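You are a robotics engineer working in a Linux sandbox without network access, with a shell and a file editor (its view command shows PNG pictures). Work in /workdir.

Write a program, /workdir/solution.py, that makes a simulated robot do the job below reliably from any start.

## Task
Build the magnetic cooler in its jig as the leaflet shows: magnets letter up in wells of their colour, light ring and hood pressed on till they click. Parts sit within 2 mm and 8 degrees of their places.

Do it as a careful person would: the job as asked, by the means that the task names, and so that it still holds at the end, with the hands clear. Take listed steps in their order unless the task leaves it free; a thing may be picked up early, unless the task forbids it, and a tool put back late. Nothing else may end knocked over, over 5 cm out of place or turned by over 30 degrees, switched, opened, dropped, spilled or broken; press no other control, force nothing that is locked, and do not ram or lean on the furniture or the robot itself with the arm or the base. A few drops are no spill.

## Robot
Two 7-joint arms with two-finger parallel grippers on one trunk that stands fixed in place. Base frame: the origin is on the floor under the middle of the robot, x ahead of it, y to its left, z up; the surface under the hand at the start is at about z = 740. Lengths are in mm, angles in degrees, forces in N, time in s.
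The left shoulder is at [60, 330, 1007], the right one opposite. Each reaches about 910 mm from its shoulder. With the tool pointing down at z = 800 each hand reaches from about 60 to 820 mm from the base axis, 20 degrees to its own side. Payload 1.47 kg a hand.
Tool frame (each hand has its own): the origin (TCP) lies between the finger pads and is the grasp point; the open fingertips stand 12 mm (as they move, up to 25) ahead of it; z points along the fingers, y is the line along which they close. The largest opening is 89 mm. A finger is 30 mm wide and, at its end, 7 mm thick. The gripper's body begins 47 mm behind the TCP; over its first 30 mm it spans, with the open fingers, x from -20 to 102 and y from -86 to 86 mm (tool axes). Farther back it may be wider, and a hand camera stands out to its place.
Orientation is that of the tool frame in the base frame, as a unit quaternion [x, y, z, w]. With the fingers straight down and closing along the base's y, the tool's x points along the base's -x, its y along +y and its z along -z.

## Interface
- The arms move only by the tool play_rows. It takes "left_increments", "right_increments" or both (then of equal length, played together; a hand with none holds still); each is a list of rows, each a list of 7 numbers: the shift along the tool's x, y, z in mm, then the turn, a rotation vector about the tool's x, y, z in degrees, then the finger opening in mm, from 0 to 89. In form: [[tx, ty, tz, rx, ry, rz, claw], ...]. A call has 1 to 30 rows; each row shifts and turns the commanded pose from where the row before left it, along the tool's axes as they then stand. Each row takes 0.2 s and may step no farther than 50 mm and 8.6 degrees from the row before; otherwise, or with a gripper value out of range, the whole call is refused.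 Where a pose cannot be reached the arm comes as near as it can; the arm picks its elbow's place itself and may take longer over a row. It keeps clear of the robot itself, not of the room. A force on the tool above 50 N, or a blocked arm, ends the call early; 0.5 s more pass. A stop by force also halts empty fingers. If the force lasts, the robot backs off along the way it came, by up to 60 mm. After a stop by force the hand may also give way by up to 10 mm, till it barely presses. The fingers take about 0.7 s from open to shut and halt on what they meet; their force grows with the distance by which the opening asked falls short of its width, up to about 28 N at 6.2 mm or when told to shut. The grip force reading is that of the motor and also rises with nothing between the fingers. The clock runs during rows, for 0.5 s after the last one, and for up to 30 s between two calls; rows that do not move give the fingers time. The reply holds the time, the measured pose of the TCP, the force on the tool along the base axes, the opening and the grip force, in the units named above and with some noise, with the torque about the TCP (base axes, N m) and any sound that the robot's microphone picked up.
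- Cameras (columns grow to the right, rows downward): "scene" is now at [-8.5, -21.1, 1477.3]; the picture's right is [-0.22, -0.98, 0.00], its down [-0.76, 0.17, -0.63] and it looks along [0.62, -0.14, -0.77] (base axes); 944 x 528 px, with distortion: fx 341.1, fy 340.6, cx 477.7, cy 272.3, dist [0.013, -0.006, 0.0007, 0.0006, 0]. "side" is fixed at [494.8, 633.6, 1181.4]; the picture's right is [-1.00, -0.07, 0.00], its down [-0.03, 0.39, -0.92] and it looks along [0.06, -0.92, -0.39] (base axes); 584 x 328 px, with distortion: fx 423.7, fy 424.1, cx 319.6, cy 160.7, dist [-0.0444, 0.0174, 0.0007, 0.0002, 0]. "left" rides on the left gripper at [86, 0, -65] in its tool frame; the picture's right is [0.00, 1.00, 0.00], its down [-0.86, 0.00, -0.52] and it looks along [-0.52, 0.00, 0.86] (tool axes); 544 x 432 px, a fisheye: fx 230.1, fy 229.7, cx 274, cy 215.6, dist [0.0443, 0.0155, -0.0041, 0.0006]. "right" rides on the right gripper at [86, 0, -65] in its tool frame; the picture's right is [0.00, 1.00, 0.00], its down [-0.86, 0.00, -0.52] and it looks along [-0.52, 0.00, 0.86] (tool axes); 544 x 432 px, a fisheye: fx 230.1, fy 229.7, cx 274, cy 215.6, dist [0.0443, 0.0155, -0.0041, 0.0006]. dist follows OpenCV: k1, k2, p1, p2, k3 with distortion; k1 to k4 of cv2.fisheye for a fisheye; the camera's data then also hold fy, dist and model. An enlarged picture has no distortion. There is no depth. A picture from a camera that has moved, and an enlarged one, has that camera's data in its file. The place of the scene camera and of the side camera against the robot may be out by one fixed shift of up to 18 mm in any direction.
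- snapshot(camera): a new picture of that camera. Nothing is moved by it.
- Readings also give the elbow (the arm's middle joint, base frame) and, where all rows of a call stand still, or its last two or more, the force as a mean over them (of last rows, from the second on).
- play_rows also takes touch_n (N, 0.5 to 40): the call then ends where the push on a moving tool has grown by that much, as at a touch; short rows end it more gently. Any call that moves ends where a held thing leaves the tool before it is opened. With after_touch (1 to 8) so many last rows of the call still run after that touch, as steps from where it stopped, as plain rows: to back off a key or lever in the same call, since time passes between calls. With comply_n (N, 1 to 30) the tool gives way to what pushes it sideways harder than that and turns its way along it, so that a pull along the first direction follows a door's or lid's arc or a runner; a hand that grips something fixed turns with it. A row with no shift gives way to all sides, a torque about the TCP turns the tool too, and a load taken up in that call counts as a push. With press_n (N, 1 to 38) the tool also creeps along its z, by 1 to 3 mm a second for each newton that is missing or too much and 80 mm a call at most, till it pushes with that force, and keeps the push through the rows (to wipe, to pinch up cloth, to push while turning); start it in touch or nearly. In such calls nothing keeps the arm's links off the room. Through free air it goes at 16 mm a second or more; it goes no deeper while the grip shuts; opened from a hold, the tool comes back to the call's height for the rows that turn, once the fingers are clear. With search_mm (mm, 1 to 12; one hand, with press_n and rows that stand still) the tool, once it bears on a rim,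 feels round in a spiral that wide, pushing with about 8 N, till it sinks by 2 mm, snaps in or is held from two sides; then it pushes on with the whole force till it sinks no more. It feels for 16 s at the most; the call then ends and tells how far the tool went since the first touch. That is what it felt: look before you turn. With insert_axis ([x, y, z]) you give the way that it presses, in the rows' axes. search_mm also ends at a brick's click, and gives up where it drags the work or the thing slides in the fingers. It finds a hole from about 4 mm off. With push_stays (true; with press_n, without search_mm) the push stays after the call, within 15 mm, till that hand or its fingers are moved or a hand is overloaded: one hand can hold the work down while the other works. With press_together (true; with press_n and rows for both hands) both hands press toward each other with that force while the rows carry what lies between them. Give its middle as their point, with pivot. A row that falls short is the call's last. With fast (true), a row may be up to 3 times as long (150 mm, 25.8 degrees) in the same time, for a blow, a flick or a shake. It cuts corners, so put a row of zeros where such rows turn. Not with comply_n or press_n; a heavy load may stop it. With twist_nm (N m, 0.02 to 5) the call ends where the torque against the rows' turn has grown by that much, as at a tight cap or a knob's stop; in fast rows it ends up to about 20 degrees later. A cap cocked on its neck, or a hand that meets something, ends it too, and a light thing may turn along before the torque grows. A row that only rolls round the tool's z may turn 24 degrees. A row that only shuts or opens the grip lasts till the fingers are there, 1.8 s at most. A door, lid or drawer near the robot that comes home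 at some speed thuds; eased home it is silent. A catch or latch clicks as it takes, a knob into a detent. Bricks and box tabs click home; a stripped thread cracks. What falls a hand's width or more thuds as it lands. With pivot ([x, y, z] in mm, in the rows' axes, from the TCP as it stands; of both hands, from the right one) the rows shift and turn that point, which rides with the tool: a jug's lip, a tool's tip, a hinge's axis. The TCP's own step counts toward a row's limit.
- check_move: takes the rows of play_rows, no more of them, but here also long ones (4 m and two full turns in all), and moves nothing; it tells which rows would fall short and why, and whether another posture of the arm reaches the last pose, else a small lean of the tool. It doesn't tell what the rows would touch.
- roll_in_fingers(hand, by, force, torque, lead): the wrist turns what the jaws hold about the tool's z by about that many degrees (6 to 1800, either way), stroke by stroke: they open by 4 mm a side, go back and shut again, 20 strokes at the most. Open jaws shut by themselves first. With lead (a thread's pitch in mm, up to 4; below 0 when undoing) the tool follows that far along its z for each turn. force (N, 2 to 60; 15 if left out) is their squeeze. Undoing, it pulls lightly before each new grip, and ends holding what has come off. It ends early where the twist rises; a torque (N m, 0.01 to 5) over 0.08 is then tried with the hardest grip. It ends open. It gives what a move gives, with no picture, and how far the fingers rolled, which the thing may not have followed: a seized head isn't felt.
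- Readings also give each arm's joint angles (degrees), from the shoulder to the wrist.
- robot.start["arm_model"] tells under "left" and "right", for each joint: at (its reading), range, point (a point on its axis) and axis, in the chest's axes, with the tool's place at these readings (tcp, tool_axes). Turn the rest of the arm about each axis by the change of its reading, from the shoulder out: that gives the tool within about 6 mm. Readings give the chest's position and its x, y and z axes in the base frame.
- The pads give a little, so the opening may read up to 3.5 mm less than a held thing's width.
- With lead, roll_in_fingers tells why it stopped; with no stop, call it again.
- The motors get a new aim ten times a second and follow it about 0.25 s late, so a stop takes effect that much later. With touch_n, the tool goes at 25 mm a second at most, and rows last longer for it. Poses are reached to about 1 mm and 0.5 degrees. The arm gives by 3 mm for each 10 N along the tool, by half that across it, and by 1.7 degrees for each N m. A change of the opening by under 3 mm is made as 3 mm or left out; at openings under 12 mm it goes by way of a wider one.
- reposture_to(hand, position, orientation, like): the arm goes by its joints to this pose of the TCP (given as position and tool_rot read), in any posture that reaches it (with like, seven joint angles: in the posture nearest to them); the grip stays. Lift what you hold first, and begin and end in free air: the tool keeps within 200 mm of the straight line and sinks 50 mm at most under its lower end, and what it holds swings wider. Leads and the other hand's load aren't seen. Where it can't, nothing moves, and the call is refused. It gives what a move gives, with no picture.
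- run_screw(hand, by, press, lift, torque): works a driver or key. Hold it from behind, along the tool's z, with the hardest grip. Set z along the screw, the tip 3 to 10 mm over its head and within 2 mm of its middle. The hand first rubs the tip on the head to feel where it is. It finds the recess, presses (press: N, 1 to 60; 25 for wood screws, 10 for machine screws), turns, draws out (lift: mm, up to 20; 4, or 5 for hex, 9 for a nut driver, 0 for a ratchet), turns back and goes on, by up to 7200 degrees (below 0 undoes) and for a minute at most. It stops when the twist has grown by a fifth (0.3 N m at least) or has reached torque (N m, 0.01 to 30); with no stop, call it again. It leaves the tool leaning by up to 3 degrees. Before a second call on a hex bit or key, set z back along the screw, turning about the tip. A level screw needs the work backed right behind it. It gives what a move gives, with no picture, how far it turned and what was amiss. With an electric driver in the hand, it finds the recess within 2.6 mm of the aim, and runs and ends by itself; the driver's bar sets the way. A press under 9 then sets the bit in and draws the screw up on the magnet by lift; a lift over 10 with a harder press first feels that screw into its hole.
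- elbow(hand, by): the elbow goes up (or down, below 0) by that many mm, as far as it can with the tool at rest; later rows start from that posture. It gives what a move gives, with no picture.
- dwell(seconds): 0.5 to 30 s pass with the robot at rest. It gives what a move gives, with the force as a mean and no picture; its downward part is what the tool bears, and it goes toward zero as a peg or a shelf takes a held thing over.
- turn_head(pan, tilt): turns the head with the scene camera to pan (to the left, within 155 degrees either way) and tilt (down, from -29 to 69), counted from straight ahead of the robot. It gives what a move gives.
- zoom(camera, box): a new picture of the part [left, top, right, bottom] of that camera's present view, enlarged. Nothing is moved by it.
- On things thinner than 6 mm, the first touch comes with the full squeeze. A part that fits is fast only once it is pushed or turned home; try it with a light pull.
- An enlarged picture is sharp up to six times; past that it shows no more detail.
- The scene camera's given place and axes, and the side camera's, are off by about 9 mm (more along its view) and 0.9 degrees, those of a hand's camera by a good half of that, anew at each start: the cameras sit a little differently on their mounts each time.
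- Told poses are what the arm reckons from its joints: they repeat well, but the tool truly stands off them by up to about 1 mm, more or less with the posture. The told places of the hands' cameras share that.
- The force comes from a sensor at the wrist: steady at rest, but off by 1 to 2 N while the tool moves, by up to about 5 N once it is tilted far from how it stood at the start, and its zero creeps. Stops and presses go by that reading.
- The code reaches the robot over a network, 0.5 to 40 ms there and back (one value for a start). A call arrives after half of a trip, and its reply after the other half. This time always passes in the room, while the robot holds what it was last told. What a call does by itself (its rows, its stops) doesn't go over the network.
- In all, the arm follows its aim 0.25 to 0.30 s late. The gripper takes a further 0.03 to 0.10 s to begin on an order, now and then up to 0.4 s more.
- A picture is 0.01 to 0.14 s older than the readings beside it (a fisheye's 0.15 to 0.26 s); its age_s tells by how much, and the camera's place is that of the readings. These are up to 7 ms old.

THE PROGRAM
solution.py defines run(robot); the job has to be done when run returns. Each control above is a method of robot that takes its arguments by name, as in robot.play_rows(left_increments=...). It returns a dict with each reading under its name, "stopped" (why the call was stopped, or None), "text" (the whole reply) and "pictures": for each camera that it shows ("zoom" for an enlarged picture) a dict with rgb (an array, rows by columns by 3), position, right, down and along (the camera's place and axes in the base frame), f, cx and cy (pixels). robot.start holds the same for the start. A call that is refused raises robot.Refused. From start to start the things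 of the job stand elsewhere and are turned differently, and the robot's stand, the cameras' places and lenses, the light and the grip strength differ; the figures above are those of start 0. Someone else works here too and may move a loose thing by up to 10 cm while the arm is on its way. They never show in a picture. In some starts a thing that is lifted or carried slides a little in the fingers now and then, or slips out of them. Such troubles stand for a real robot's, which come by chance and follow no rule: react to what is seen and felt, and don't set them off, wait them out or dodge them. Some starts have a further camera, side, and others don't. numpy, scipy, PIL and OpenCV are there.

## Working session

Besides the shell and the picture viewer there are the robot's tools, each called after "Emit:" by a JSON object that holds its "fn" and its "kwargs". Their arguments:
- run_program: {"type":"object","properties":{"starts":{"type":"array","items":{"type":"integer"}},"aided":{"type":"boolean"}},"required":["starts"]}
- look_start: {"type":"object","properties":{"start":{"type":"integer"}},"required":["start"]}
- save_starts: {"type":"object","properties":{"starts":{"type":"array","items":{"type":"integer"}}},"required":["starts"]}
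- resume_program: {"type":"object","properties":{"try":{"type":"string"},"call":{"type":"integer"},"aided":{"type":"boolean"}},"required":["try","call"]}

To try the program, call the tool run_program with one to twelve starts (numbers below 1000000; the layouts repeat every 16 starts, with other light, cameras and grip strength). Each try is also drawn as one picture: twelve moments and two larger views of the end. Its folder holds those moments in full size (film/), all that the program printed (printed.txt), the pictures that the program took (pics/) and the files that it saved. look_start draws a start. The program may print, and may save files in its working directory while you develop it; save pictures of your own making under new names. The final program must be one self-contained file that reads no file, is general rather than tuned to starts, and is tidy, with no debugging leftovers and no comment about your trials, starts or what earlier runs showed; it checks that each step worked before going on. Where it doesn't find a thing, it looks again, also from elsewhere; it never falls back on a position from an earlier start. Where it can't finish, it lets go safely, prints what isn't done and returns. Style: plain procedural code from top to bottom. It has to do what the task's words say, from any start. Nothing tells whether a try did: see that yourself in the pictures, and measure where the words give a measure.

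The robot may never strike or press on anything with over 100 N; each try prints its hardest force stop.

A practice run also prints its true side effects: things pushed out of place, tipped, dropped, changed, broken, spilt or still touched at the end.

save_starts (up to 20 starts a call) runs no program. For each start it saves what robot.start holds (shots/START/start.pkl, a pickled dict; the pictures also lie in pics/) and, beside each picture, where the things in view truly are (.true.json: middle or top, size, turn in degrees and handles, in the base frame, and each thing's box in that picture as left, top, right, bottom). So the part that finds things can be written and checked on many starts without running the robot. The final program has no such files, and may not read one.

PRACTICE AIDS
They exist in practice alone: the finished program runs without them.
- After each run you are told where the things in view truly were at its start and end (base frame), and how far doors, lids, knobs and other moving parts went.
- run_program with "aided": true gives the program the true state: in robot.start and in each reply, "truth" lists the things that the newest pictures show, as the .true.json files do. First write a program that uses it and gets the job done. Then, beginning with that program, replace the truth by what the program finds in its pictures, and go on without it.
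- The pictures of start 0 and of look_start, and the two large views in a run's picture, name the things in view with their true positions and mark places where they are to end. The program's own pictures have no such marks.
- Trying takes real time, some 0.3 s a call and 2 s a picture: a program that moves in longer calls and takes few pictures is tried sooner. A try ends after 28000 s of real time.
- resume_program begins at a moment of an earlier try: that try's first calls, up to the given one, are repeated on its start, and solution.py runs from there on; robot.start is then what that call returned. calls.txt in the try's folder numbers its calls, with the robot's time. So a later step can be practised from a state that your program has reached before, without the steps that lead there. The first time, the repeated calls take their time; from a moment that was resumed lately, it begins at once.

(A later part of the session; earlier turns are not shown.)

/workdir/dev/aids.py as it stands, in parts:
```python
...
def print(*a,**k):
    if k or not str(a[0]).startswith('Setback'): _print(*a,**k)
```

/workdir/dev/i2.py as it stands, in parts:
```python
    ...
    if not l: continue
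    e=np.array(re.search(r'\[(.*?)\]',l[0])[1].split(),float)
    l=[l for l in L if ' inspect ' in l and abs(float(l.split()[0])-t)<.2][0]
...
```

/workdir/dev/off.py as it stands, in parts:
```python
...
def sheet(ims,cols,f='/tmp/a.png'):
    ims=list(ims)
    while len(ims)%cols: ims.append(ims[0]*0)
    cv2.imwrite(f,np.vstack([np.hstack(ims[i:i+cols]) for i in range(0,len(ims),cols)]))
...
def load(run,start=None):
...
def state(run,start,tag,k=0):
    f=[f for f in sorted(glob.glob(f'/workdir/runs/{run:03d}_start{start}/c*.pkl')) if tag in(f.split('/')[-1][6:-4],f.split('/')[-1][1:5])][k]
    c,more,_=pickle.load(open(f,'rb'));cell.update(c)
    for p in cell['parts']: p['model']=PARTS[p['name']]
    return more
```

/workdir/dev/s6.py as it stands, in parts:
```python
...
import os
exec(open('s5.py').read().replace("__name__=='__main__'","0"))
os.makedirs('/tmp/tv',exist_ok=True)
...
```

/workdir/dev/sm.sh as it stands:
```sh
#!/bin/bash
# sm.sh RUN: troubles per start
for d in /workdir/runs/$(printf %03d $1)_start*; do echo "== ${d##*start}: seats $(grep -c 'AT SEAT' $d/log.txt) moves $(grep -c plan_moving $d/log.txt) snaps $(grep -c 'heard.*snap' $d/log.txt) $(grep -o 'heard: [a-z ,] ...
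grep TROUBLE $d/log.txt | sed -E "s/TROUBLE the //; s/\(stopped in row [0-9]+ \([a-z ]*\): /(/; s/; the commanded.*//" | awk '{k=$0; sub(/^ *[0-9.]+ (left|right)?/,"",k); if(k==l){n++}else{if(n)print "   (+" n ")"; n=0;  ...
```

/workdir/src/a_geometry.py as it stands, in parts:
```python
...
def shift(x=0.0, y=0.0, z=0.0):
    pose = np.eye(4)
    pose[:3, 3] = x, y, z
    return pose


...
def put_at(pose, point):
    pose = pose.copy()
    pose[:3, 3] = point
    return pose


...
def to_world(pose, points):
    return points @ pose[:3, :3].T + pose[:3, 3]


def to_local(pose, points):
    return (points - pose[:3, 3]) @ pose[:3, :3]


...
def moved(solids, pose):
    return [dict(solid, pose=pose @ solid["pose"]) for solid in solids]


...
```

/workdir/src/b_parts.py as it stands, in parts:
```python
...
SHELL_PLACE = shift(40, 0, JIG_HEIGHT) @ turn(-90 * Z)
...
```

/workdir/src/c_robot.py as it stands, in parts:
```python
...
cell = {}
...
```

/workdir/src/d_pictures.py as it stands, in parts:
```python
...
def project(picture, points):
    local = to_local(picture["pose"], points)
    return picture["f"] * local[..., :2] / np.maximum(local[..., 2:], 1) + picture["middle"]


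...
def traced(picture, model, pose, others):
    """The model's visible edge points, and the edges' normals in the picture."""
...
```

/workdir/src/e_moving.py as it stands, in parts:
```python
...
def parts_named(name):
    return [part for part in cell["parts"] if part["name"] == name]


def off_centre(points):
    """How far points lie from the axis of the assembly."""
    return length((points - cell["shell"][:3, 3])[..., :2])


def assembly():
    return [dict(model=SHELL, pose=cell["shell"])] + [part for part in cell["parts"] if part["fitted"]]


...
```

Emit:
{"fn": "run_program", "kwargs": {"starts": [16,20,21,22,23,25,26,29,31], "aided": true}}

```text
start 16: the program ran to its end; ended at 981 s after 610 calls; force stops 0; side effects: none; picture: runs/027_start16/film.png
truly, at the start (base frame, mm): disc magnet middle [718.0, 15.0, 757.0], turned 57.0 degrees; disc magnet middle [571.0, -189.0, 757.0], turned -19.0 degrees; disc magnet middle [663.0, -263.0, 757.0], turned -176.0 degrees; disc magnet middle [568.0, 135.0, 746.0], turned 0.0 degrees; disc magnet middle [682.0, 45.0, 757.0], turned 138.0 degrees; disc magnet middle [526.0, -149.0, 757.0], turned -109.0 degrees; copper block middle [647.0, 138.0, 752.0], turned 143.0 degrees; cooling tile middle [655.0, -50.0, 762.0], turned -90.0 degrees; heat sink middle [680.0, -476.0, 762.0], turned -9.0 degrees; ring fan middle [722.0, -168.0, 756.0], turned 161.0 degrees; light ring middle [466.0, -120.0, 758.0], turned -14.0 degrees; grille hood middle [412.0, -288.0, 763.0], turned 150.0 degrees; cooler pallet middle [585.0, -180.0, 752.0], turned -90.0 degrees; cooler shell middle [625.0, -180.0, 764.0], turned -90.0 degrees; green-sealed box middle [698.0, 285.0, 807.0], turned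 -90.0 degrees; red-sealed box middle [756.0, 283.0, 807.0], turned -90.0 degrees
truly, at the end (base frame, mm): disc magnet middle [609.0, -171.0, 769.0], turned 38.0 degrees; disc magnet middle [625.0, -161.0, 769.0], turned -3.0 degrees; disc magnet middle [626.0, -199.0, 769.0], turned -179.0 degrees; disc magnet middle [610.0, -190.0, 769.0], turned -97.0 degrees; disc magnet middle [642.0, -170.0, 769.0], turned -179.0 degrees; disc magnet middle [642.0, -189.0, 769.0], turned -119.0 degrees; copper block middle [647.0, 139.0, 752.0], turned 143.0 degrees; cooling tile middle [655.0, -50.0, 762.0], turned -90.0 degrees; heat sink middle [680.0, -476.0, 762.0], turned -9.0 degrees; ring fan middle [722.0, -168.0, 756.0], turned 161.0 degrees; light ring middle [466.0, -120.0, 758.0], turned -14.0 degrees; grille hood middle [412.0, -288.0, 763.0], turned 150.0 degrees; green-sealed box middle [698.0, 285.0, 807.0], turned -90.0 degrees; export carton back bottom flap middle [696.0, 535.0, 751.0], turned to 0.0 degrees (shut 90.0, open 0.0); export carton right bottom flap middle [700.0, 505.0, 744.0], turned to -0.0 degrees (shut 90.0, open 0.0); red-sealed box middle [756.0, 283.0, 807.0], turned -90.0 degrees
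truly, parts that move: export carton back bottom flap turns from 90 (shut) to 0 (open) degrees: 0 at the start, 0 to 0 on the way, 0 at the end; export carton right bottom flap turns from 90 (shut) to 0 (open) degrees: -0 at the start, -0 to -0 on the way, -0 at the end
Not done: copper block, cooling tile, light ring, heat sink, ring fan, grille hood.

start 20: the program ran to its end; ended at 1280 s after 877 calls; force stops 0; side effects: none; picture: runs/027_start20/film.png
truly, at the start (base frame, mm): disc magnet middle [541.0, 9.0, 757.0], turned 56.0 degrees; disc magnet middle [495.0, 248.0, 757.0], turned 95.0 degrees; disc magnet middle [763.0, -49.0, 757.0], turned 88.0 degrees; disc magnet middle [735.0, 195.0, 757.0], turned 157.0 degrees; disc magnet middle [674.0, 229.0, 757.0], turned 47.0 degrees; disc magnet middle [748.0, 241.0, 757.0], turned 44.0 degrees; copper block middle [667.0, 268.0, 758.0], turned -10.0 degrees; cooling tile middle [705.0, 100.0, 762.0], turned -90.0 degrees; heat sink middle [562.0, -133.0, 762.0], turned -45.0 degrees; ring fan middle [583.0, -207.0, 756.0], turned 78.0 degrees; light ring middle [518.0, 73.0, 758.0], turned 59.0 degrees; grille hood middle [725.0, -324.0, 766.0], turned -21.0 degrees; cooler pallet middle [635.0, -30.0, 752.0], turned -90.0 degrees; cooler shell middle [675.0, -30.0, 764.0], turned -90.0 degrees
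truly, at the end (base frame, mm): disc magnet middle [692.0, -20.0, 769.0], turned 35.0 degrees; disc magnet middle [693.0, -40.0, 769.0], turned 21.0 degrees; disc magnet middle [676.0, -49.0, 769.0], turned 11.0 degrees; disc magnet middle [676.0, -11.0, 769.0], turned 172.0 degrees; disc magnet middle [660.0, -20.0, 769.0], turned 80.0 degrees; disc magnet middle [660.0, -39.0, 769.0], turned 74.0 degrees; copper block middle [676.0, -30.0, 770.0], turned 0.0 degrees; cooling tile middle [676.0, -30.0, 776.0], turned -90.0 degrees; heat sink middle [677.0, -30.0, 786.0], turned -90.0 degrees; ring fan middle [677.0, -31.0, 793.0], turned 96.0 degrees; light ring middle [676.0, -30.0, 770.0], turned 31.0 degrees; grille hood middle [676.0, -30.0, 786.0], turned 29.0 degrees; green-sealed box middle [748.0, 435.0, 807.0], turned -90.0 degrees; red-sealed box middle [806.0, 433.0, 807.0], turned -90.0 degrees; export carton right bottom flap middle [750.0, 655.0, 744.0], turned to -0.0 degrees (shut 90.0, open 0.0)
truly, parts that move: export carton right bottom flap turns from 90 (shut) to 0 (open) degrees: -0 at the start, -0 to -0 on the way, -0 at the end
The cooler is built.

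start 21: the program ran to its end; ended at 1052 s after 771 calls; force stops 0; side effects: none; picture: runs/027_start21/film.png
truly, at the start (base frame, mm): disc magnet middle [468.0, 223.0, 745.0], turned -74.0 degrees; disc magnet middle [480.0, 190.0, 757.0], turned 45.0 degrees; disc magnet middle [532.0, -81.0, 757.0], turned -18.0 degrees; disc magnet middle [662.0, 256.0, 757.0], turned -172.0 degrees; disc magnet middle [563.0, -32.0, 757.0], turned 84.0 degrees; disc magnet middle [662.0, 308.0, 757.0], turned -139.0 degrees; copper block middle [514.0, 93.0, 758.0], turned -75.0 degrees; cooling tile middle [705.0, 150.0, 762.0], turned -90.0 degrees; heat sink middle [739.0, -233.0, 762.0], turned 115.0 degrees; ring fan middle [726.0, -149.0, 756.0], turned -132.0 degrees; light ring middle [614.0, -288.0, 758.0], turned -127.0 degrees; grille hood middle [780.0, 79.0, 766.0], turned -102.0 degrees; cooler pallet middle [635.0, 20.0, 752.0], turned -90.0 degrees; cooler shell middle [675.0, 20.0, 764.0], turned -90.0 degrees
truly, at the end (base frame, mm): disc magnet middle [676.0, 1.0, 769.0], turned -89.0 degrees; disc magnet middle [659.0, 11.0, 769.0], turned 15.0 degrees; disc magnet middle [659.0, 29.0, 769.0], turned 11.0 degrees; disc magnet middle [676.0, 39.0, 769.0], turned -166.0 degrees; disc magnet middle [692.0, 29.0, 769.0], turned 100.0 degrees; disc magnet middle [692.0, 10.0, 769.0], turned 161.0 degrees; copper block middle [676.0, 20.0, 770.0], turned -90.0 degrees; cooling tile middle [676.0, 20.0, 776.0], turned -90.0 degrees; heat sink middle [677.0, 19.0, 786.0], turned 90.0 degrees; ring fan middle [677.0, 19.0, 793.0], turned -117.0 degrees; light ring middle [676.0, 20.0, 770.0], turned -113.0 degrees; grille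 hood middle [676.0, 20.0, 786.0], turned -150.0 degrees; green-sealed box middle [748.0, 485.0, 807.0], turned -90.0 degrees; red-sealed box middle [806.0, 483.0, 807.0], turned -90.0 degrees
The cooler is built.

start 22: the program ran to its end; ended at 1125 s after 832 calls; force stops 0; side effects: none; picture: runs/027_start22/film.png
truly, at the start (base frame, mm): disc magnet middle [392.0, -5.0, 757.0], turned 124.0 degrees; disc magnet middle [364.0, 213.0, 757.0], turned 142.0 degrees; disc magnet middle [549.0, 174.0, 757.0], turned 71.0 degrees; disc magnet middle [420.0, 36.0, 757.0], turned -11.0 degrees; disc magnet middle [654.0, -58.0, 745.0], turned 22.0 degrees; disc magnet middle [331.0, 104.0, 757.0], turned -71.0 degrees; copper block middle [518.0, 57.0, 758.0], turned -141.0 degrees; cooling tile middle [555.0, 100.0, 762.0], turned -90.0 degrees; heat sink middle [464.0, -289.0, 762.0], turned -31.0 degrees; ring fan middle [379.0, -296.0, 756.0], turned 91.0 degrees; light ring middle [356.0, -111.0, 758.0], turned 121.0 degrees; grille hood middle [596.0, -272.0, 766.0], turned 99.0 degrees; cooler shell middle [525.0, -30.0, 764.0], turned -90.0 degrees; cooler pallet middle [485.0, -30.0, 752.0], turned -90.0 degrees; green-sealed box middle [598.0, 435.0, 807.0], turned -90.0 degrees; red-sealed box middle [656.0, 433.0, 807.0], turned -90.0 degrees
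truly, at the end (base frame, mm): disc magnet middle [542.0, -21.0, 769.0], turned 92.0 degrees; disc magnet middle [509.0, -39.0, 769.0], turned 110.0 degrees; disc magnet middle [526.0, -49.0, 769.0], turned 40.0 degrees; disc magnet middle [526.0, -11.0, 769.0], turned 33.0 degrees; disc magnet middle [509.0, -20.0, 769.0], turned -22.0 degrees; disc magnet middle [542.0, -39.0, 769.0], turned 73.0 degrees; copper block middle [526.0, -30.0, 770.0], turned 180.0 degrees; cooling tile middle [525.0, -30.0, 776.0], turned -90.0 degrees; heat sink middle [525.0, -30.0, 786.0], turned -90.0 degrees; ring fan middle [525.0, -30.0, 793.0], turned 136.0 degrees; light ring middle [526.0, -30.0, 770.0], turned 136.0 degrees; grille hood middle [526.0, -30.0, 786.0], turned 150.0 degrees; green-sealed box middle [598.0, 435.0, 807.0], turned -90.0 degrees; red-sealed box middle [656.0, 433.0, 807.0], turned -90.0 degrees; blue-sealed box middle [714.0, 435.0, 807.0], turned -90.0 degrees; ribbed foam stand middle [685.0, 435.0, 757.0], turned -90.0 degrees
The cooler is built.

start 23: the program ran to its end; ended at 1308 s after 916 calls; force stops 0; side effects: none; picture: runs/027_start23/film.png
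truly, at the start (base frame, mm): disc magnet middle [544.0, 236.0, 757.0], turned 37.0 degrees; disc magnet middle [342.0, 217.0, 757.0], turned 18.0 degrees; disc magnet middle [527.0, 122.0, 757.0], turned 81.0 degrees; disc magnet middle [653.0, 208.0, 745.0], turned -144.0 degrees; disc magnet middle [638.0, -140.0, 757.0], turned -84.0 degrees; disc magnet middle [483.0, -117.0, 757.0], turned 6.0 degrees; copper block middle [425.0, 203.0, 758.0], turned -13.0 degrees; cooling tile middle [555.0, 150.0, 762.0], turned -90.0 degrees; heat sink middle [472.0, -187.0, 762.0], turned -133.0 degrees; ring fan middle [415.0, 44.0, 756.0], turned 1.0 degrees; light ring middle [371.0, -142.0, 758.0], turned 124.0 degrees; grille hood middle [389.0, -263.0, 766.0], turned 103.0 degrees; cooler shell middle [525.0, 20.0, 764.0], turned -90.0 degrees; cooler pallet middle [485.0, 20.0, 752.0], turned -90.0 degrees; green-sealed box middle [598.0, 485.0, 807.0], turned -90.0 degrees; red-sealed box middle [656.0, 483.0, 807.0], turned -90.0 degrees
truly, at the end (base frame, mm): disc magnet middle [508.0, 28.0, 769.0], turned 24.0 degrees; disc magnet middle [542.0, 11.0, 769.0], turned -9.0 degrees; disc magnet middle [526.0, 1.0, 769.0], turned 62.0 degrees; disc magnet middle [509.0, 9.0, 769.0], turned -169.0 degrees; disc magnet middle [541.0, 30.0, 769.0], turned -71.0 degrees; disc magnet middle [524.0, 38.0, 769.0], turned 71.0 degrees; copper block middle [525.0, 20.0, 770.0], turned 2.0 degrees; cooling tile middle [525.0, 20.0, 776.0], turned -88.0 degrees; heat sink middle [525.0, 19.0, 786.0], turned -178.0 degrees; ring fan middle [525.0, 19.0, 793.0], turned -11.0 degrees; light ring middle [525.0, 20.0, 770.0], turned 142.0 degrees; grille hood middle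 [525.0, 20.0, 786.0], turned 153.0 degrees; green-sealed box middle [598.0, 485.0, 807.0], turned -90.0 degrees; red-sealed box middle [656.0, 483.0, 807.0], turned -90.0 degrees; blue-sealed box middle [714.0, 485.0, 807.0], turned -90.0 degrees; ribbed foam stand middle [685.0, 485.0, 757.0], turned -90.0 degrees
The cooler is built.

start 25: the program ran to its end; ended at 1299 s after 923 calls; force stops 0; side effects: none; picture: runs/027_start25/film.png
truly, at the start (base frame, mm): disc magnet middle [568.0, 317.0, 757.0], turned 142.0 degrees; disc magnet middle [467.0, 7.0, 745.0], turned 10.0 degrees; disc magnet middle [682.0, 301.0, 757.0], turned -16.0 degrees; disc magnet middle [467.0, 143.0, 746.0], turned -90.0 degrees; disc magnet middle [777.0, 44.0, 757.0], turned 111.0 degrees; disc magnet middle [536.0, -145.0, 757.0], turned -27.0 degrees; copper block middle [603.0, 158.0, 759.0], turned 128.0 degrees; cooling tile middle [705.0, 150.0, 762.0], turned -90.0 degrees; heat sink middle [537.0, -303.0, 757.0], turned 37.0 degrees; ring fan middle [586.0, -23.0, 756.0], turned 119.0 degrees; light ring middle [558.0, 93.0, 758.0], turned -99.0 degrees; grille hood middle [710.0, -169.0, 766.0], turned 66.0 degrees; green-sealed box middle [748.0, 485.0, 807.0], turned -90.0 degrees; cooler pallet middle [635.0, 20.0, 752.0], turned -90.0 degrees; cooler shell middle [675.0, 20.0, 764.0], turned -90.0 degrees
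truly, at the end (base frame, mm): disc magnet middle [659.0, 29.0, 769.0], turned 113.0 degrees; disc magnet middle [676.0, 39.0, 769.0], turned 42.0 degrees; disc magnet middle [676.0, 1.0, 769.0], turned -45.0 degrees; disc magnet middle [693.0, 29.0, 769.0], turned -92.0 degrees; copper block middle [676.0, 20.0, 770.0], turned 90.0 degrees; cooling tile middle [676.0, 20.0, 776.0], turned -90.0 degrees; heat sink middle [676.0, 20.0, 786.0], turned 0.0 degrees; ring fan middle [677.0, 20.0, 793.0], turned 134.0 degrees; light ring middle [676.0, 20.0, 770.0], turned -99.0 degrees; grille hood middle [676.0, 20.0, 786.0], turned 30.0 degrees; green-sealed box middle [748.0, 485.0, 807.0], turned -90.0 degrees; red-sealed box middle [806.0, 483.0, 807.0], turned -90.0 degrees
The cooler is built.

start 26: the program ran to its end; ended at 1156 s after 830 calls; force stops 0; side effects: none; picture: runs/027_start26/film.png
truly, at the start (base frame, mm): disc magnet middle [361.0, 90.0, 757.0], turned 27.0 degrees; disc magnet middle [356.0, -26.0, 757.0], turned -59.0 degrees; disc magnet middle [490.0, 74.0, 757.0], turned -147.0 degrees; disc magnet middle [376.0, 43.0, 757.0], turned 47.0 degrees; disc magnet middle [641.0, -43.0, 757.0], turned -81.0 degrees; disc magnet middle [317.0, -124.0, 746.0], turned -90.0 degrees; copper block middle [565.0, -242.0, 758.0], turned -167.0 degrees; cooling tile middle [555.0, -50.0, 762.0], turned -90.0 degrees; heat sink middle [469.0, -358.0, 762.0], turned 76.0 degrees; ring fan middle [586.0, -366.0, 756.0], turned -168.0 degrees; light ring middle [407.0, -108.0, 758.0], turned -174.0 degrees; grille hood middle [342.0, -205.0, 766.0], turned -102.0 degrees; cooler shell middle [525.0, -180.0, 764.0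], turned -90.0 degrees; cooler pallet middle [485.0, -180.0, 752.0], turned -90.0 degrees; green-sealed box middle [598.0, 285.0, 807.0], turned -90.0 degrees; cooler leaflet middle [769.0, -180.0, 873.0], turned -92.0 degrees
truly, at the end (base frame, mm): disc magnet middle [526.0, -199.0, 769.0], turned -36.0 degrees; disc magnet middle [510.0, -189.0, 769.0], turned -90.0 degrees; disc magnet middle [542.0, -170.0, 769.0], turned -178.0 degrees; disc magnet middle [526.0, -161.0, 769.0], turned -119.0 degrees; disc magnet middle [510.0, -170.0, 769.0], turned -96.0 degrees; disc magnet middle [542.0, -189.0, 769.0], turned 75.0 degrees; copper block middle [526.0, -180.0, 770.0], turned -180.0 degrees; cooling tile middle [526.0, -180.0, 776.0], turned -90.0 degrees; heat sink middle [526.0, -180.0, 786.0], turned -180.0 degrees; ring fan middle [526.0, -180.0, 793.0], turned -152.0 degrees; light ring middle [526.0, -180.0, 770.0], turned -159.0 degrees; grille hood middle [526.0, -180.0, 786.0], turned -91.0 degrees; green-sealed box middle [598.0, 285.0, 807.0], turned -90.0 degrees; export carton back bottom flap middle [596.0, 535.0, 751.0], turned to 0.0 degrees (shut 90.0, open 0.0); export carton right bottom flap middle [600.0, 505.0, 744.0], turned to -0.0 degrees (shut 90.0, open 0.0); red-sealed box middle [656.0, 283.0, 807.0], turned -90.0 degrees
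truly, parts that move: export carton back bottom flap turns from 90 (shut) to 0 (open) degrees: 0 at the start, 0 to 0 on the way, 0 at the end; export carton right bottom flap turns from 90 (shut) to 0 (open) degrees: -0 at the start, -0 to -0 on the way, -0 at the end
The cooler is built.

start 29: the program ran to its end; ended at 1024 s after 699 calls; force stops 0; side effects: none; picture: runs/027_start29/film.png
truly, at the start (base frame, mm): disc magnet middle [624.0, -209.0, 757.0], turned 62.0 degrees; disc magnet middle [614.0, 60.0, 757.0], turned 36.0 degrees; disc magnet middle [480.0, -158.0, 757.0], turned 174.0 degrees; disc magnet middle [582.0, 153.0, 757.0], turned 133.0 degrees; disc magnet middle [540.0, 169.0, 757.0], turned 41.0 degrees; disc magnet middle [720.0, -67.0, 757.0], turned 170.0 degrees; copper block middle [699.0, -108.0, 758.0], turned -9.0 degrees; cooling tile middle [655.0, 0.0, 762.0], turned -90.0 degrees; heat sink middle [412.0, -278.0, 757.0], turned -118.0 degrees; ring fan middle [717.0, -263.0, 756.0], turned -19.0 degrees; light ring middle [626.0, -301.0, 758.0], turned -106.0 degrees; grille hood middle [478.0, -376.0, 766.0], turned -63.0 degrees; cooler pallet middle [585.0, -130.0, 752.0], turned -90.0 degrees; cooler shell middle [625.0, -130.0, 764.0], turned -90.0 degrees; green-sealed box middle [698.0, 335.0, 807.0], turned -90.0 degrees
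truly, at the end (base frame, mm): disc magnet middle [625.0, -150.0, 769.0], turned 58.0 degrees; disc magnet middle [625.0, -111.0, 769.0], turned 30.0 degrees; disc magnet middle [608.0, -121.0, 769.0], turned 167.0 degrees; disc magnet middle [608.0, -140.0, 769.0], turned 45.0 degrees; disc magnet middle [641.0, -121.0, 769.0], turned 20.0 degrees; disc magnet middle [641.0, -140.0, 769.0], turned 92.0 degrees; copper block middle [625.0, -131.0, 770.0], turned -91.0 degrees; cooling tile middle [624.0, -131.0, 776.0], turned -91.0 degrees; heat sink middle [624.0, -131.0, 786.0], turned -92.0 degrees; ring fan middle [624.0, -131.0, 793.0], turned -5.0 degrees; light ring middle [625.0, -131.0, 770.0], turned -91.0 degrees; grille hood middle [625.0, -131.0, 786.0], turned -30.0 degrees; green-sealed box middle [698.0, 335.0, 807.0], turned -90.0 degrees; export carton right bottom flap middle [700.0, 555.0, 744.0], turned to -0.0 degrees (shut 90.0, open 0.0); export carton back bottom flap middle [696.0, 585.0, 751.0], turned to 0.0 degrees (shut 90.0, open 0.0); red-sealed box middle [756.0, 333.0, 807.0], turned -90.0 degrees
truly, parts that move: export carton right bottom flap turns from 90 (shut) to 0 (open) degrees: -0 at the start, -0 to -0 on the way, -0 at the end; export carton back bottom flap turns from 90 (shut) to 0 (open) degrees: 0 at the start, 0 to 0 on the way, 0 at the end
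The cooler is built.

start 31: the program ran to its end; ended at 1746 s after 1173 calls; force stops 0; side effects: none; picture: runs/027_start31/film.png
truly, at the start (base frame, mm): disc magnet middle [409.0, -156.0, 757.0], turned -10.0 degrees; disc magnet middle [640.0, 105.0, 757.0], turned -60.0 degrees; disc magnet middle [589.0, 162.0, 757.0], turned 158.0 degrees; disc magnet middle [601.0, 108.0, 757.0], turned -177.0 degrees; disc magnet middle [430.0, -305.0, 757.0], turned -128.0 degrees; disc magnet middle [598.0, -46.0, 757.0], turned 0.0 degrees; copper block middle [706.0, -133.0, 750.0], turned 27.0 degrees; cooling tile middle [605.0, 0.0, 762.0], turned -90.0 degrees; heat sink middle [368.0, -221.0, 760.0], turned 16.0 degrees; ring fan middle [537.0, 15.0, 757.0], turned -170.0 degrees; light ring middle [431.0, -68.0, 758.0], turned 120.0 degrees; grille hood middle [465.0, -231.0, 766.0], turned 76.0 degrees; cooler shell middle [575.0, -130.0, 764.0], turned -90.0 degrees; cooler pallet middle [535.0, -130.0, 752.0], turned -90.0 degrees; green-sealed box middle [648.0, 335.0, 807.0], turned -90.0 degrees; red-sealed box middle [706.0, 333.0, 807.0], turned -90.0 degrees
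truly, at the end (base frame, mm): disc magnet middle [576.0, -148.0, 769.0], turned -14.0 degrees; disc magnet middle [576.0, -110.0, 769.0], turned -48.0 degrees; disc magnet middle [559.0, -119.0, 769.0], turned 130.0 degrees; disc magnet middle [559.0, -138.0, 769.0], turned 149.0 degrees; disc magnet middle [592.0, -120.0, 769.0], turned -132.0 degrees; disc magnet middle [592.0, -139.0, 769.0], turned -104.0 degrees; copper block middle [576.0, -129.0, 770.0], turned 90.0 degrees; cooling tile middle [576.0, -129.0, 776.0], turned -90.0 degrees; heat sink middle [575.0, -130.0, 786.0], turned 90.0 degrees; ring fan middle [575.0, -130.0, 793.0], turned 175.0 degrees; light ring middle [576.0, -129.0, 770.0], turned 106.0 degrees; grille hood middle [576.0, -129.0, 786.0], turned 89.0 degrees; green-sealed box middle [648.0, 335.0, 807.0], turned -90.0 degrees; export carton right bottom flap middle [650.0, 555.0, 744.0], turned to -0.0 degrees (shut 90.0, open 0.0); red-sealed box middle [706.0, 333.0, 807.0], turned -90.0 degrees; export carton back bottom flap middle [646.0, 585.0, 751.0], turned to 0.0 degrees (shut 90.0, open 0.0)
truly, parts that move: export carton right bottom flap turns from 90 (shut) to 0 (open) degrees: -0 at the start, -0 to -0 on the way, -0 at the end; export carton back bottom flap turns from 90 (shut) to 0 (open) degrees: 0 at the start, 0 to 0 on the way, 0 at the end
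Not done: grille hood.
```

```bash
cd /workdir && bash dev/sm.sh 27
```

```text
== 16: seats 6 moves 3 snaps 0 
 174.9 red magnet is no longer there
 201.8 red magnet wasn't where it was last seen
 561.6 blue magnet wasn't where it was last seen
 765.5 left hand can't get at the copper block
   (+13)
== 20: seats 18 moves 1 snaps 2 
== 21: seats 14 moves 1 snaps 2 
== 22: seats 14 moves 0 snaps 2 
 572.2 cooling tile isn't in the fingers
 740.5 heat sink wasn't where it was last seen
== 23: seats 22 moves 0 snaps 2 
 478.3 left hand can't get at the blue magnet
   (+1)
== 25: seats 15 moves 2 snaps 2 
1188.2 grille hood has slid in the fingers
== 26: seats 14 moves 1 snaps 2 
 257.4 red magnet wasn't where it was last seen
== 29: seats 14 moves 0 snaps 2 
 635.4 light ring wasn't where it was last seen
 770.3 right arm didn't get to its goal (the arm was blocked (arm near the robot's body)
== 31: seats 26 moves 1 snaps 2 
1573.8 left arm was stopped (the arm was blocked
```

```bash
cd /workdir/runs && cat > ../dev/ins.sh <<'F'
#!/bin/bash
# ins.sh RUN REGEX: insertions and seat checks
for d in /workdir/runs/$(printf %03d $1)_start*; do echo "== ${d##*start}"; sed 's/  */ /g; s/\[ /[/g' $d/log.txt | awk -v re="$2" '/ assembly /{a=$0; sub(/.*assembly /,"",a); sub(/ [-0-9.]+ *\]/,"]",a)} /feel_in/{f=$0; sub(/.*feel_in /,"",f); sub(/ \[[^[]*$/,"",f); n=split(f,w," "); f=w[1] " n" n-4 " " w[n-1] " " w[n]} / insert /&&$0~re{match($0,/\[[^ ]* [^ ]*/); print int($1),"ins",$4,$5,f,substr($0,RSTART,RLENGTH)"] asm",a} /AT SEAT/&&$0~re{match($0,/\[[^]]*/); e=substr($0,RSTART,RLENGTH); split(e,v," "); printf "%d seat %s %s %s %s] t%.0f asm %s\n",$1,$5,v[1],v[2],v[3],sqrt(v[4]^2+v[5]^2),a}'; done
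F
bash ../dev/ins.sh 27 "block|tile|sink|fan"
```

```text
== 16
== 20
684 ins block 0 [3.43 n13 False 3.23 [0.19 -0.2] asm 0.51 [0.28 0.28 0.]
696 seat block [-0.65 -0.2 1.24] t7 asm 0.42 [0.51 0.02 0.51]
734 seat block [-0.29 0.26 0.51] t0 asm 0.44 [0.65 -0.18 0.27]
785 ins tile 0 [1.03 n7 False 1.03 [0.37 -0.07] asm 0.47 [0.7 -0.32 0.14]
799 seat tile [-0.01 -0.16 -0.21] t0 asm 0.47 [0.56 -0.51 0.17]
846 ins ring 0 [1.56 n0 True 1.46 [-0.2 0.77] asm 0.46 [0.63 -0.7 -0.11]
956 ins sink 0 [1.52 n13 False 1.62 [0.38 -0.17] asm 0.49 [0.8 0.26 0.18]
995 ins sink 15 [1.64 n13 False 1.44 [-0.19 0.11] asm 0.39 [0.24 0.5 0.21]
1034 ins sink 30 [2.29 n13 False 1.99 [-0.09 0.5] asm 0.46 [0.04 -0.9 -0.29]
1054 ins sink 45 [0.2 n0 True 0.2 [0.76 0.71] asm 0.42 [-0.85 -0.32 -0.12]
1060 seat sink [0.84 0.47 -0.71] t0 asm 0.4 [-0.39 -0.29 1.09]
1108 ins fan 0 [-0.88 n0 True -0.88 [0.3 -0.33] asm 0.38 [-0.8 -0.95 0.49]
1114 seat fan [1.27 -0.55 0.21] t0 asm 0.27 [-1.85 -0.79 2.88]
1158 ins hood 0 [1.89 n0 True 1.79 [0.26 0.57] asm 0.35 [-2.17 -0.65 1.65]
== 21
539 ins block 0 [4.1 n3 True 3.2 [-0.85 1.19] asm 0.53 [-0.12 -0.58 -0.07]
546 seat block [-0.05 -0.02 0.71] t0 asm 0.48 [-0.97 -0.33 -0.34]
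583 ins tile 0 [0.87 n0 True 0.87 [0.33 0.09] asm 0.52 [-0.69 -0.47 0.26]
590 seat tile [0.02 -0.05 -0.25] t0 asm 0.45 [-0.93 -0.26 -0.33]
635 ins ring 0 [1.44 n0 True 1.34 [0.5 -0.13] asm 0.49 [-0.76 -0.67 -0.17]
745 ins sink 0 [1.5 n13 False 1.7 [1. -0.25] asm 0.5 [-0.01 -1.18 -0.21]
781 ins sink 15 [1.78 n13 False 1.58 [0.29 -0.62] asm 0.43 [0.08 -0.35 -0.14]
817 ins sink 30 [1.34 n13 False 1.44 [0.58 -0.11] asm 0.49 [0.61 -0.54 0.13]
838 ins sink 45 [-0.28 n0 True -0.38 [0.57 0.14] asm 0.4 [0.09 -0.52 -0.25]
852 seat sink [0.27 0.19 -0.56] t0 asm 0.4 [0.51 -0.72 0.58]
903 ins fan 0 [0.21 n0 True 0.21 [0.24 0.34] asm 0.4 [1.09 -0.92 -0.36]
915 seat fan [0.4 -0.67 -0.57] t0 asm 0.34 [1.07 -0.49 0.5]
994 ins hood 0 [2.46 n0 True 2.46 [-0.28 -0.01] asm 0.35 [2.57 -0.2 0.78]
== 22
548 ins block 0 [3.08 n7 True 2.98 [-0.61 0.02] asm 0.53 [0.21 -0.21 -0.02]
554 seat block [-0.09 -0. -0.01] t0 asm 0.44 [0.64 0.19 -0.05]
609 ins tile 0 [0.83 n0 True 0.83 [0. -0.22] asm 0.45 [0.78 -0.01 0.13]
617 seat tile [-0.03 -0.01 0.09] t0 asm 0.48 [0.65 -0.14 -0.22]
659 ins ring 0 [1.18 n0 True 1.18 [-0.08 -0.13] asm 0.52 [0.68 -0.01 0.29]
808 ins sink 0 [2.18 n13 False 1.78 [0.11 0.64] asm 0.48 [1.05 -0.63 0.18]
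841 ins sink 15 [1.69 n13 False 1.49 [0.84 0.64] asm 0.41 [0.67 -0.07 0.43]
879 ins sink 30 [2.09 n13 False 1.99 [0.75 0.55] asm 0.4 [0.46 0.64 0.1]
917 ins sink 45 [2.27 n13 False 1.77 [0.9 -0.67] asm 0.47 [0.69 0.24 0.01]
952 ins sink 60 [1.85 n13 False 1.55 [-0.28 -0.46] asm 0.45 [0.9 0.5 0.23]
973 ins sink 75 [-0.72 n0 True -0.72 [0.52 -0.35] asm 0.46 [0.6 0.72 0.52]
981 seat sink [0.69 -0.67 -1.6] t0 asm 0.35 [-0.06 0.36 1.61]
1021 ins fan 0 [-0.07 n0 True -0.17 [0.59 0.31] asm 0.33 [-2.12 0.32 2.94]
1028 seat fan [-0.19 0.07 -0.02] t0 asm 0.28 [-2.61 0.43 3.62]
== 23
702 ins block 0 [3.49 n13 False 3.89 [0.23 -1.02] asm 0.51 [0.5 0.57 0.16]
708 seat block [0.13 0.04 1.96] t14 asm 0.44 [0.4 0.25 -0.11]
741 seat block [-0.21 0.07 -0.24] t0 asm 0.4 [0.82 0.14 0.62]
780 ins tile 0 [0.93 n4 True 0.83 [-0.23 0.54] asm 0.49 [0.57 0.55 -0.16]
787 seat tile [-0.28 0.07 -0.53] t1 asm 0.44 [0.52 0.21 0.48]
829 ins ring 0 [1.96 n0 True 1.96 [0.04 -0.1] asm 0.49 [0.45 0.17 -0.15]
928 ins sink 0 [1.59 n13 False 1.89 [0.91 0.37] asm 0.46 [0.66 -0.08 0.3]
966 ins sink 15 [1.59 n13 False 1.79 [1.27 1.31] asm 0.4 [-0.37 -0.11 0.35]
1005 ins sink 30 [1.96 n13 False 1.36 [-0.42 0.12] asm 0.45 [-0.36 -0.05 0.47]
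1026 ins sink 45 [0.65 n0 True 0.55 [0.33 0.48] asm 0.42 [-1.32 0.15 1.23]
1032 seat sink [-0.62 0.26 0.59] t9 asm 0.16 [-1.16 0.11 0.2]
1064 seat sink [0.52 -0.03 0.49] t7 asm 0.21 [-4.14 -0.22 0.29]
1091 seat sink [0.51 -0.29 0.66] t7 asm 0.32 [-4.09 0.03 2.08]
1121 seat sink [0.43 -0.3 0.75] t7 asm 0.13 [-1.11 -0.34 0.37]
1163 ins sink 0 [1.71 n7 True -0.29 [2.02 -0.02] asm 0.24 [-4.17 -0.41 2.09]
1171 seat sink [1.86 0.24 0.03] t0 asm 0.19 [-3.64 0.11 0.56]
1208 ins fan 0 [-0.51 n0 True -0.61 [0.85 0.74] asm 0.14 [-0.56 -0.47 1.35]
1216 seat fan [0.9 -0.17 -0.05] t0 asm 0.11 [-1.26 0.14 -1.]
1259 ins hood 0 [4.89 n1 True 2.19 [1.44 0.28] asm 0.11 [-0.49 -0.31 -0.21]
== 25
704 ins block 0 [3.82 n3 True 2.42 [-0.74 1.25] asm 0.52 [0.86 -0.13 0.08]
711 seat block [-0.05 0. 0.49] t0 asm 0.49 [-0.19 -0.21 0.04]
753 ins tile 0 [1.8 n7 False 1.6 [0.5 -0.94] asm 0.5 [-0.1 0.2 0.07]
760 seat tile [-0.37 0.07 -0.36] t2 asm 0.46 [0.02 -0.31 0.65]
803 ins ring 0 [1.5 n0 True 1.5 [0.13 0.05] asm 0.51 [-0.08 0.16 0.06]
912 ins sink 0 [1.75 n13 False 1.45 [0.75 0.32] asm 0.42 [-0.45 0.5 0.38]
946 ins sink 15 [1.82 n13 False 2.02 [1.01 -0.4] asm 0.45 [-0.11 0.5 -0.01]
988 ins sink 30 [2.13 n13 False 1.83 [1.16 0.06] asm 0.43 [0.44 0.73 0.05]
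1026 ins sink 45 [2.47 n13 False 2.17 [0.35 0.07] asm 0.47 [0.51 0.59 -0.21]
1066 ins sink 60 [1.51 n13 False 1.31 [1.08 0.28] asm 0.38 [0.73 0.55 0.44]
1091 ins sink 75 [-0.68 n0 True -0.68 [0.21 0.94] asm 0.42 [1.24 0.67 0.72]
1105 seat sink [-0.15 -0.1 -2.23] t0 asm 0.45 [1.87 0.58 1.99]
1149 ins fan 0 [-0.29 n0 True -0.39 [0.36 0.16] asm 0.15 [0.46 -0.05 1.24]
1156 seat fan [-0.15 -0.54 -0.56] t0 asm 0.14 [0.42 0.13 0.67]
1244 ins hood 0 [1.88 n0 True 1.88 [-0.74 -0.21] asm 0.24 [2.75 1.18 3.52]
== 26
649 ins block 0 [1.92 n0 True 1.92 [0.2 0.12] asm 0.5 [0.25 0.42 0.17]
656 seat block [-0.21 0.13 -0.18] t0 asm 0.4 [0.23 0.35 1.09]
702 ins tile 0 [1.05 n7 False 0.95 [0.34 0.01] asm 0.47 [-0.35 0.79 0.07]
709 seat tile [-0.26 -0.03 -0.15] t0 asm 0.45 [-0.28 0.78 0.29]
757 ins ring 0 [1.32 n0 True 1.32 [0.6 0.54] asm 0.49 [-0.27 1.01 -0.35]
854 ins sink 0 [1.72 n13 False 1.72 [0. -0.81] asm 0.42 [-0.06 0.5 0.]
893 ins sink 15 [1.72 n13 False 1.52 [1.19 -0.76] asm 0.49 [0.86 -0.12 0.09]
932 ins sink 30 [2.01 n13 False 1.91 [-0.36 0.8] asm 0.48 [0.75 -0.48 -0.02]
971 ins sink 45 [1.54 n13 False 1.34 [0.7 0.35] asm 0.47 [0.58 -0.31 0.18]
994 ins sink 60 [-0.02 n0 True -0.12 [-0.35 0.07] asm 0.51 [0.75 0.04 -0.03]
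1001 seat sink [-0.59 -0.23 -0.44] t0 asm 0.4 [0.98 -0.07 0.39]
1046 ins fan 0 [-0.92 n0 True -0.92 [-0.15 0.23] asm 0.31 [0.97 -0.44 0.51]
1053 seat fan [-1.01 -0.45 -0.57] t0 asm 0.29 [1.24 -0.28 0.67]
1101 ins hood 0 [1.96 n0 True 1.96 [-0.23 0.43] asm 0.3 [2.1 -1. -0.27]
== 29
560 ins block 0 [2.5 n0 True 2.5 [-0.37 -0.23] asm 0.42 [-0.91 -0.23 0.31]
567 seat block [-0.08 -0.1 0.01] t0 asm 0.43 [-0.6 -0.29 0.1]
602 ins tile 0 [0.67 n0 True 0.67 [0.1 0.1] asm 0.5 [-0.51 -0.4 0.16]
610 seat tile [-0.09 -0.53 -0.41] t1 asm 0.4 [-0.28 -0.58 0.5]
689 ins ring 0 [1.62 n0 True 1.62 [0.57 0.01] asm 0.45 [-0.52 -0.78 -0.17]
827 ins sink 0 [1.7 n13 False 1.3 [-0.99 -0.16] asm 0.47 [0.16 -0.52 0.35]
848 ins sink 15 [-0.36 n0 True -0.46 [0.08 -0.1] asm 0.41 [-0.21 0.07 0.38]
856 seat sink [0.49 -0.78 -0.99] t0 asm 0.35 [0.06 -0.6 0.92]
926 ins fan 0 [-1.11 n0 True -1.11 [-0.22 -0.01] asm 0.3 [0.09 -0.87 1.1]
933 seat fan [-0.68 -0.22 0.16] t0 asm 0.27 [-0.15 -0.6 1.25]
979 ins hood 0 [2.14 n0 True 2.14 [0.4 0.21] asm 0.31 [-0.86 -1.17 0.01]
== 31
669 ins block 0 [4. n13 False 3.4 [-0.62 -0.11] asm 0.47 [0.95 -0.36 0.08]
675 seat block [-0.02 -0.07 -0.11] t0 asm 0.43 [0.92 -0.45 0.63]
720 ins tile 0 [0.99 n7 False 0.99 [0.61 0.33] asm 0.54 [0.92 -0.55 0.39]
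728 seat tile [0.15 -0.4 -0.71] t0 asm 0.46 [0.92 -0.41 0.79]
772 ins ring 0 [1.25 n0 True 1.15 [0.2 0.41] asm 0.41 [0.81 -0.33 0.22]
894 ins sink 0 [1.96 n13 False 1.76 [0.17 -0.52] asm 0.51 [0.6 0.39 0.16]
932 ins sink 15 [1.94 n13 False 1.74 [0.2 0.44] asm 0.46 [0.81 0.24 0.25]
972 ins sink 30 [1.37 n13 False 1.47 [0.55 0.86] asm 0.42 [1.28 0.19 0.73]
1011 ins sink 45 [1.77 n13 False 1.57 [0.91 -0.63] asm 0.43 [0.79 0.55 0.35]
1050 ins sink 60 [1.78 n13 False 1.58 [0.96 0.02] asm 0.45 [0.84 0.44 0.36]
1073 ins sink 75 [-0.29 n0 True -0.29 [0.26 -0.11] asm 0.46 [0.59 0.51 0.17]
1080 seat sink [1.36 -0.11 -0.35] t0 asm 0.37 [-0.15 0.24 0.5]
1126 ins fan 0 [0.77 n0 True 0.77 [0.53 0.29] asm 0.46 [-1.96 -0.26 -0.7]
1133 seat fan [1.25 0.2 0.06] t0 asm 0.04 [-0.24 0.48 1.28]
1182 ins hood 0 [2.43 n0 True 2.23 [0.89 0.44] asm 0.06 [-0.19 -0.08 -0.89]
1688 ins hood 0 [4.69 n3 True 1.39 [1.21 0.77] asm 0.03 [-0.77 -0.58 -2.11]
```

```bash
cd /workdir/runs && cat ../dev/mont.py; rm -f /tmp/a.png; python3 - <<'F'
import glob,cv2,numpy as np
fs=[]
for s,ts in((22,(981,1021,1028)),(23,(1032,1064,1171,1216)),(31,(1133,))):
    for t in ts: fs+=glob.glob(f'027_start{s}/k{t:04d}*assembly.jpg')
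ims=[cv2.imread(f) for f in fs]
cv2.imwrite('/tmp/a.png',np.vstack([np.hstack(ims[i:i+4]) for i in(0,4)]))
F
```

```text
import sys,cv2,numpy as np
out=sys.argv[1];cols=int(sys.argv[2]);w=int(sys.argv[3]);fs=sys.argv[4:]
ims=[]
for f in fs:
    im=cv2.imread(f);s=w/im.shape[1]
    im=cv2.resize(im,None,fx=s,fy=s,interpolation=cv2.INTER_AREA if s<1 else cv2.INTER_CUBIC)[:,:w]
    cv2.putText(im,f.split('/')[-1][:-4],(3,12),0,.4,(0,255,255),1);ims.append(im)
H=max(i.shape[0] for i in ims)
ims=[np.pad(i,((0,H-i.shape[0]),(0,w-i.shape[1]),(0,0))) for i in ims]
while len(ims)%cols:ims.append(ims[0]*0)
cv2.imwrite(out,np.vstack([np.hstack(ims[i:i+cols]) for i in range(0,len(ims),cols)]))Traceback (most recent call last):
  File "<stdin>", line 6, in <module>
    return _nx.concatenate(arrs, 0, dtype=dtype, casting=casting)
           ~~~~~~~~~~~~~~~^^^^^^^^^^^^^^^^^^^^^^^^^^^^^^^^^^^^^^^
ValueError: all the input array dimensions except for the concatenation axis must match exactly, but along dimension 1, the array at index 0 has size 1440 and the array at index 1 has size 1080
```

View /tmp/a.png

```text
The path /tmp/a.png does not exist. Please provide a valid path.
```

```bash
cd /workdir/dev && cat > a1.py <<'F'
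exec(open('off.py').read())
def sightings(run,start,times=None):
    L,pic=load(run,start);C=sorted(glob.glob(f'/workdir/runs/{run:03d}_start{start}/c*.pkl'))
    for i,l in enumerate(L):
        if ' assembly ' not in l: continue
        t=float(l.split()[0])
        if times and not times(t): continue
        f=[c for c in C if int(c.split('/')[-1][1:5])<t][-1];state(run,start,f.split('/')[-1][1:5])
        if cell['held']:
            part=cell['held'];h=cell['working'];pics=[pic(t-.3,h,k,part['model']['width']) for k in(-1,0)]
            for p in pics: p['fingers']+=moved(part['model']['solids'],p['tool']@part['grip'])
        else:
            m=[x for x in L[:i] if ' inspect ' in x][-1];w=m.split();h=w[2]
            part=min((p for p in parts_named(w[3]+' '+w[4]) if not p['fitted']),key=lambda p:off_centre(p['pose'][:3,3]))
            part['pose']=put_at(part['pose'],np.array(re.findall(r'\[(.*?)\]',m)[1].split(),float));pics=[pic(t-.3,h,k) for k in(-1,0)]
        yield t,part,pics,l
def draw(pic,size=480,dz=0):
    pieces=assembly();standing=pieces[:1]+[p for p in cell['parts'] if p is not cell['held']]
    U=[]
    for piece in pieces:
        front=[s for p in standing if p is not piece for s in moved(p['model']['solids'],p['pose'])]
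        P,n=traced(pic,piece['model'],piece['pose'],front);U.append(project(pic,to_world(shift(z=dz)@piece['pose'],P)))
    c=cell['shell'][:3,3]+12*Z;r=38*pic['f']/to_local(pic['pose'],c)[2];s=size/2/r;lo=project(pic,c)-r
    im=cv2.warpAffine((255*(pic['rgb']/255)**.8).astype(np.uint8),np.array([[s,0,-lo[0]*s],[0,s,-lo[1]*s]]),(size,size),flags=cv2.INTER_CUBIC)
    for u in (np.concatenate(U)-lo)*s: cv2.circle(im,tuple(np.round(u*8).astype(int)),7,(255,0,255),-1,cv2.LINE_AA,3)
    return im[:,:,::-1].copy()
if __name__=='__main__':
    ims=[]
    for a in sys.argv[2:]:
        s,t0=a.split(':')
        for t,part,pics,l in sightings(int(sys.argv[1]),s,lambda t:int(t)==int(t0)):
            print(l,cell['shell'][:3,3]-(cell['pallet']@SHELL_PLACE)[:3,3]);ims+=[draw(p,400) for p in pics]
    sheet(ims,4)
F
rm -f /tmp/a.png; grep assembly ../runs/027_start22/log.txt | tail -7;  python3 a1.py 27 22:981 22:1007 22:1008 22:1009 22:1010 22:1028 23:1032
```

```text
 959.7   assembly 0.46 [0.6  0.72 0.52 0.13]
 981.2   assembly 0.35 [-0.06  0.36  1.61  0.16]
1003.4   assembly 0.33 [-2.12  0.32  2.94 -0.54]
1028.6   assembly 0.28 [-2.61  0.43  3.62 -0.24]
1053.7   assembly 0.33 [-2.72  0.65  3.02 -0.91]
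1083.1   assembly 0.11 [-0.57  0.02  0.63 -1.09]
1117.4   assembly 0.26 [-2.5  -0.33  3.78  0.45]
 981.2   assembly 0.35 [-0.06  0.36  1.61  0.16] [0.6  0.72 0.  ]
1028.6   assembly 0.28 [-2.61  0.43  3.62 -0.24] [-0.06  0.36  0.  ]
1032.6   assembly 0.16 [-1.16  0.11  0.2  -4.28] [-1.32  0.15  0.  ]
```

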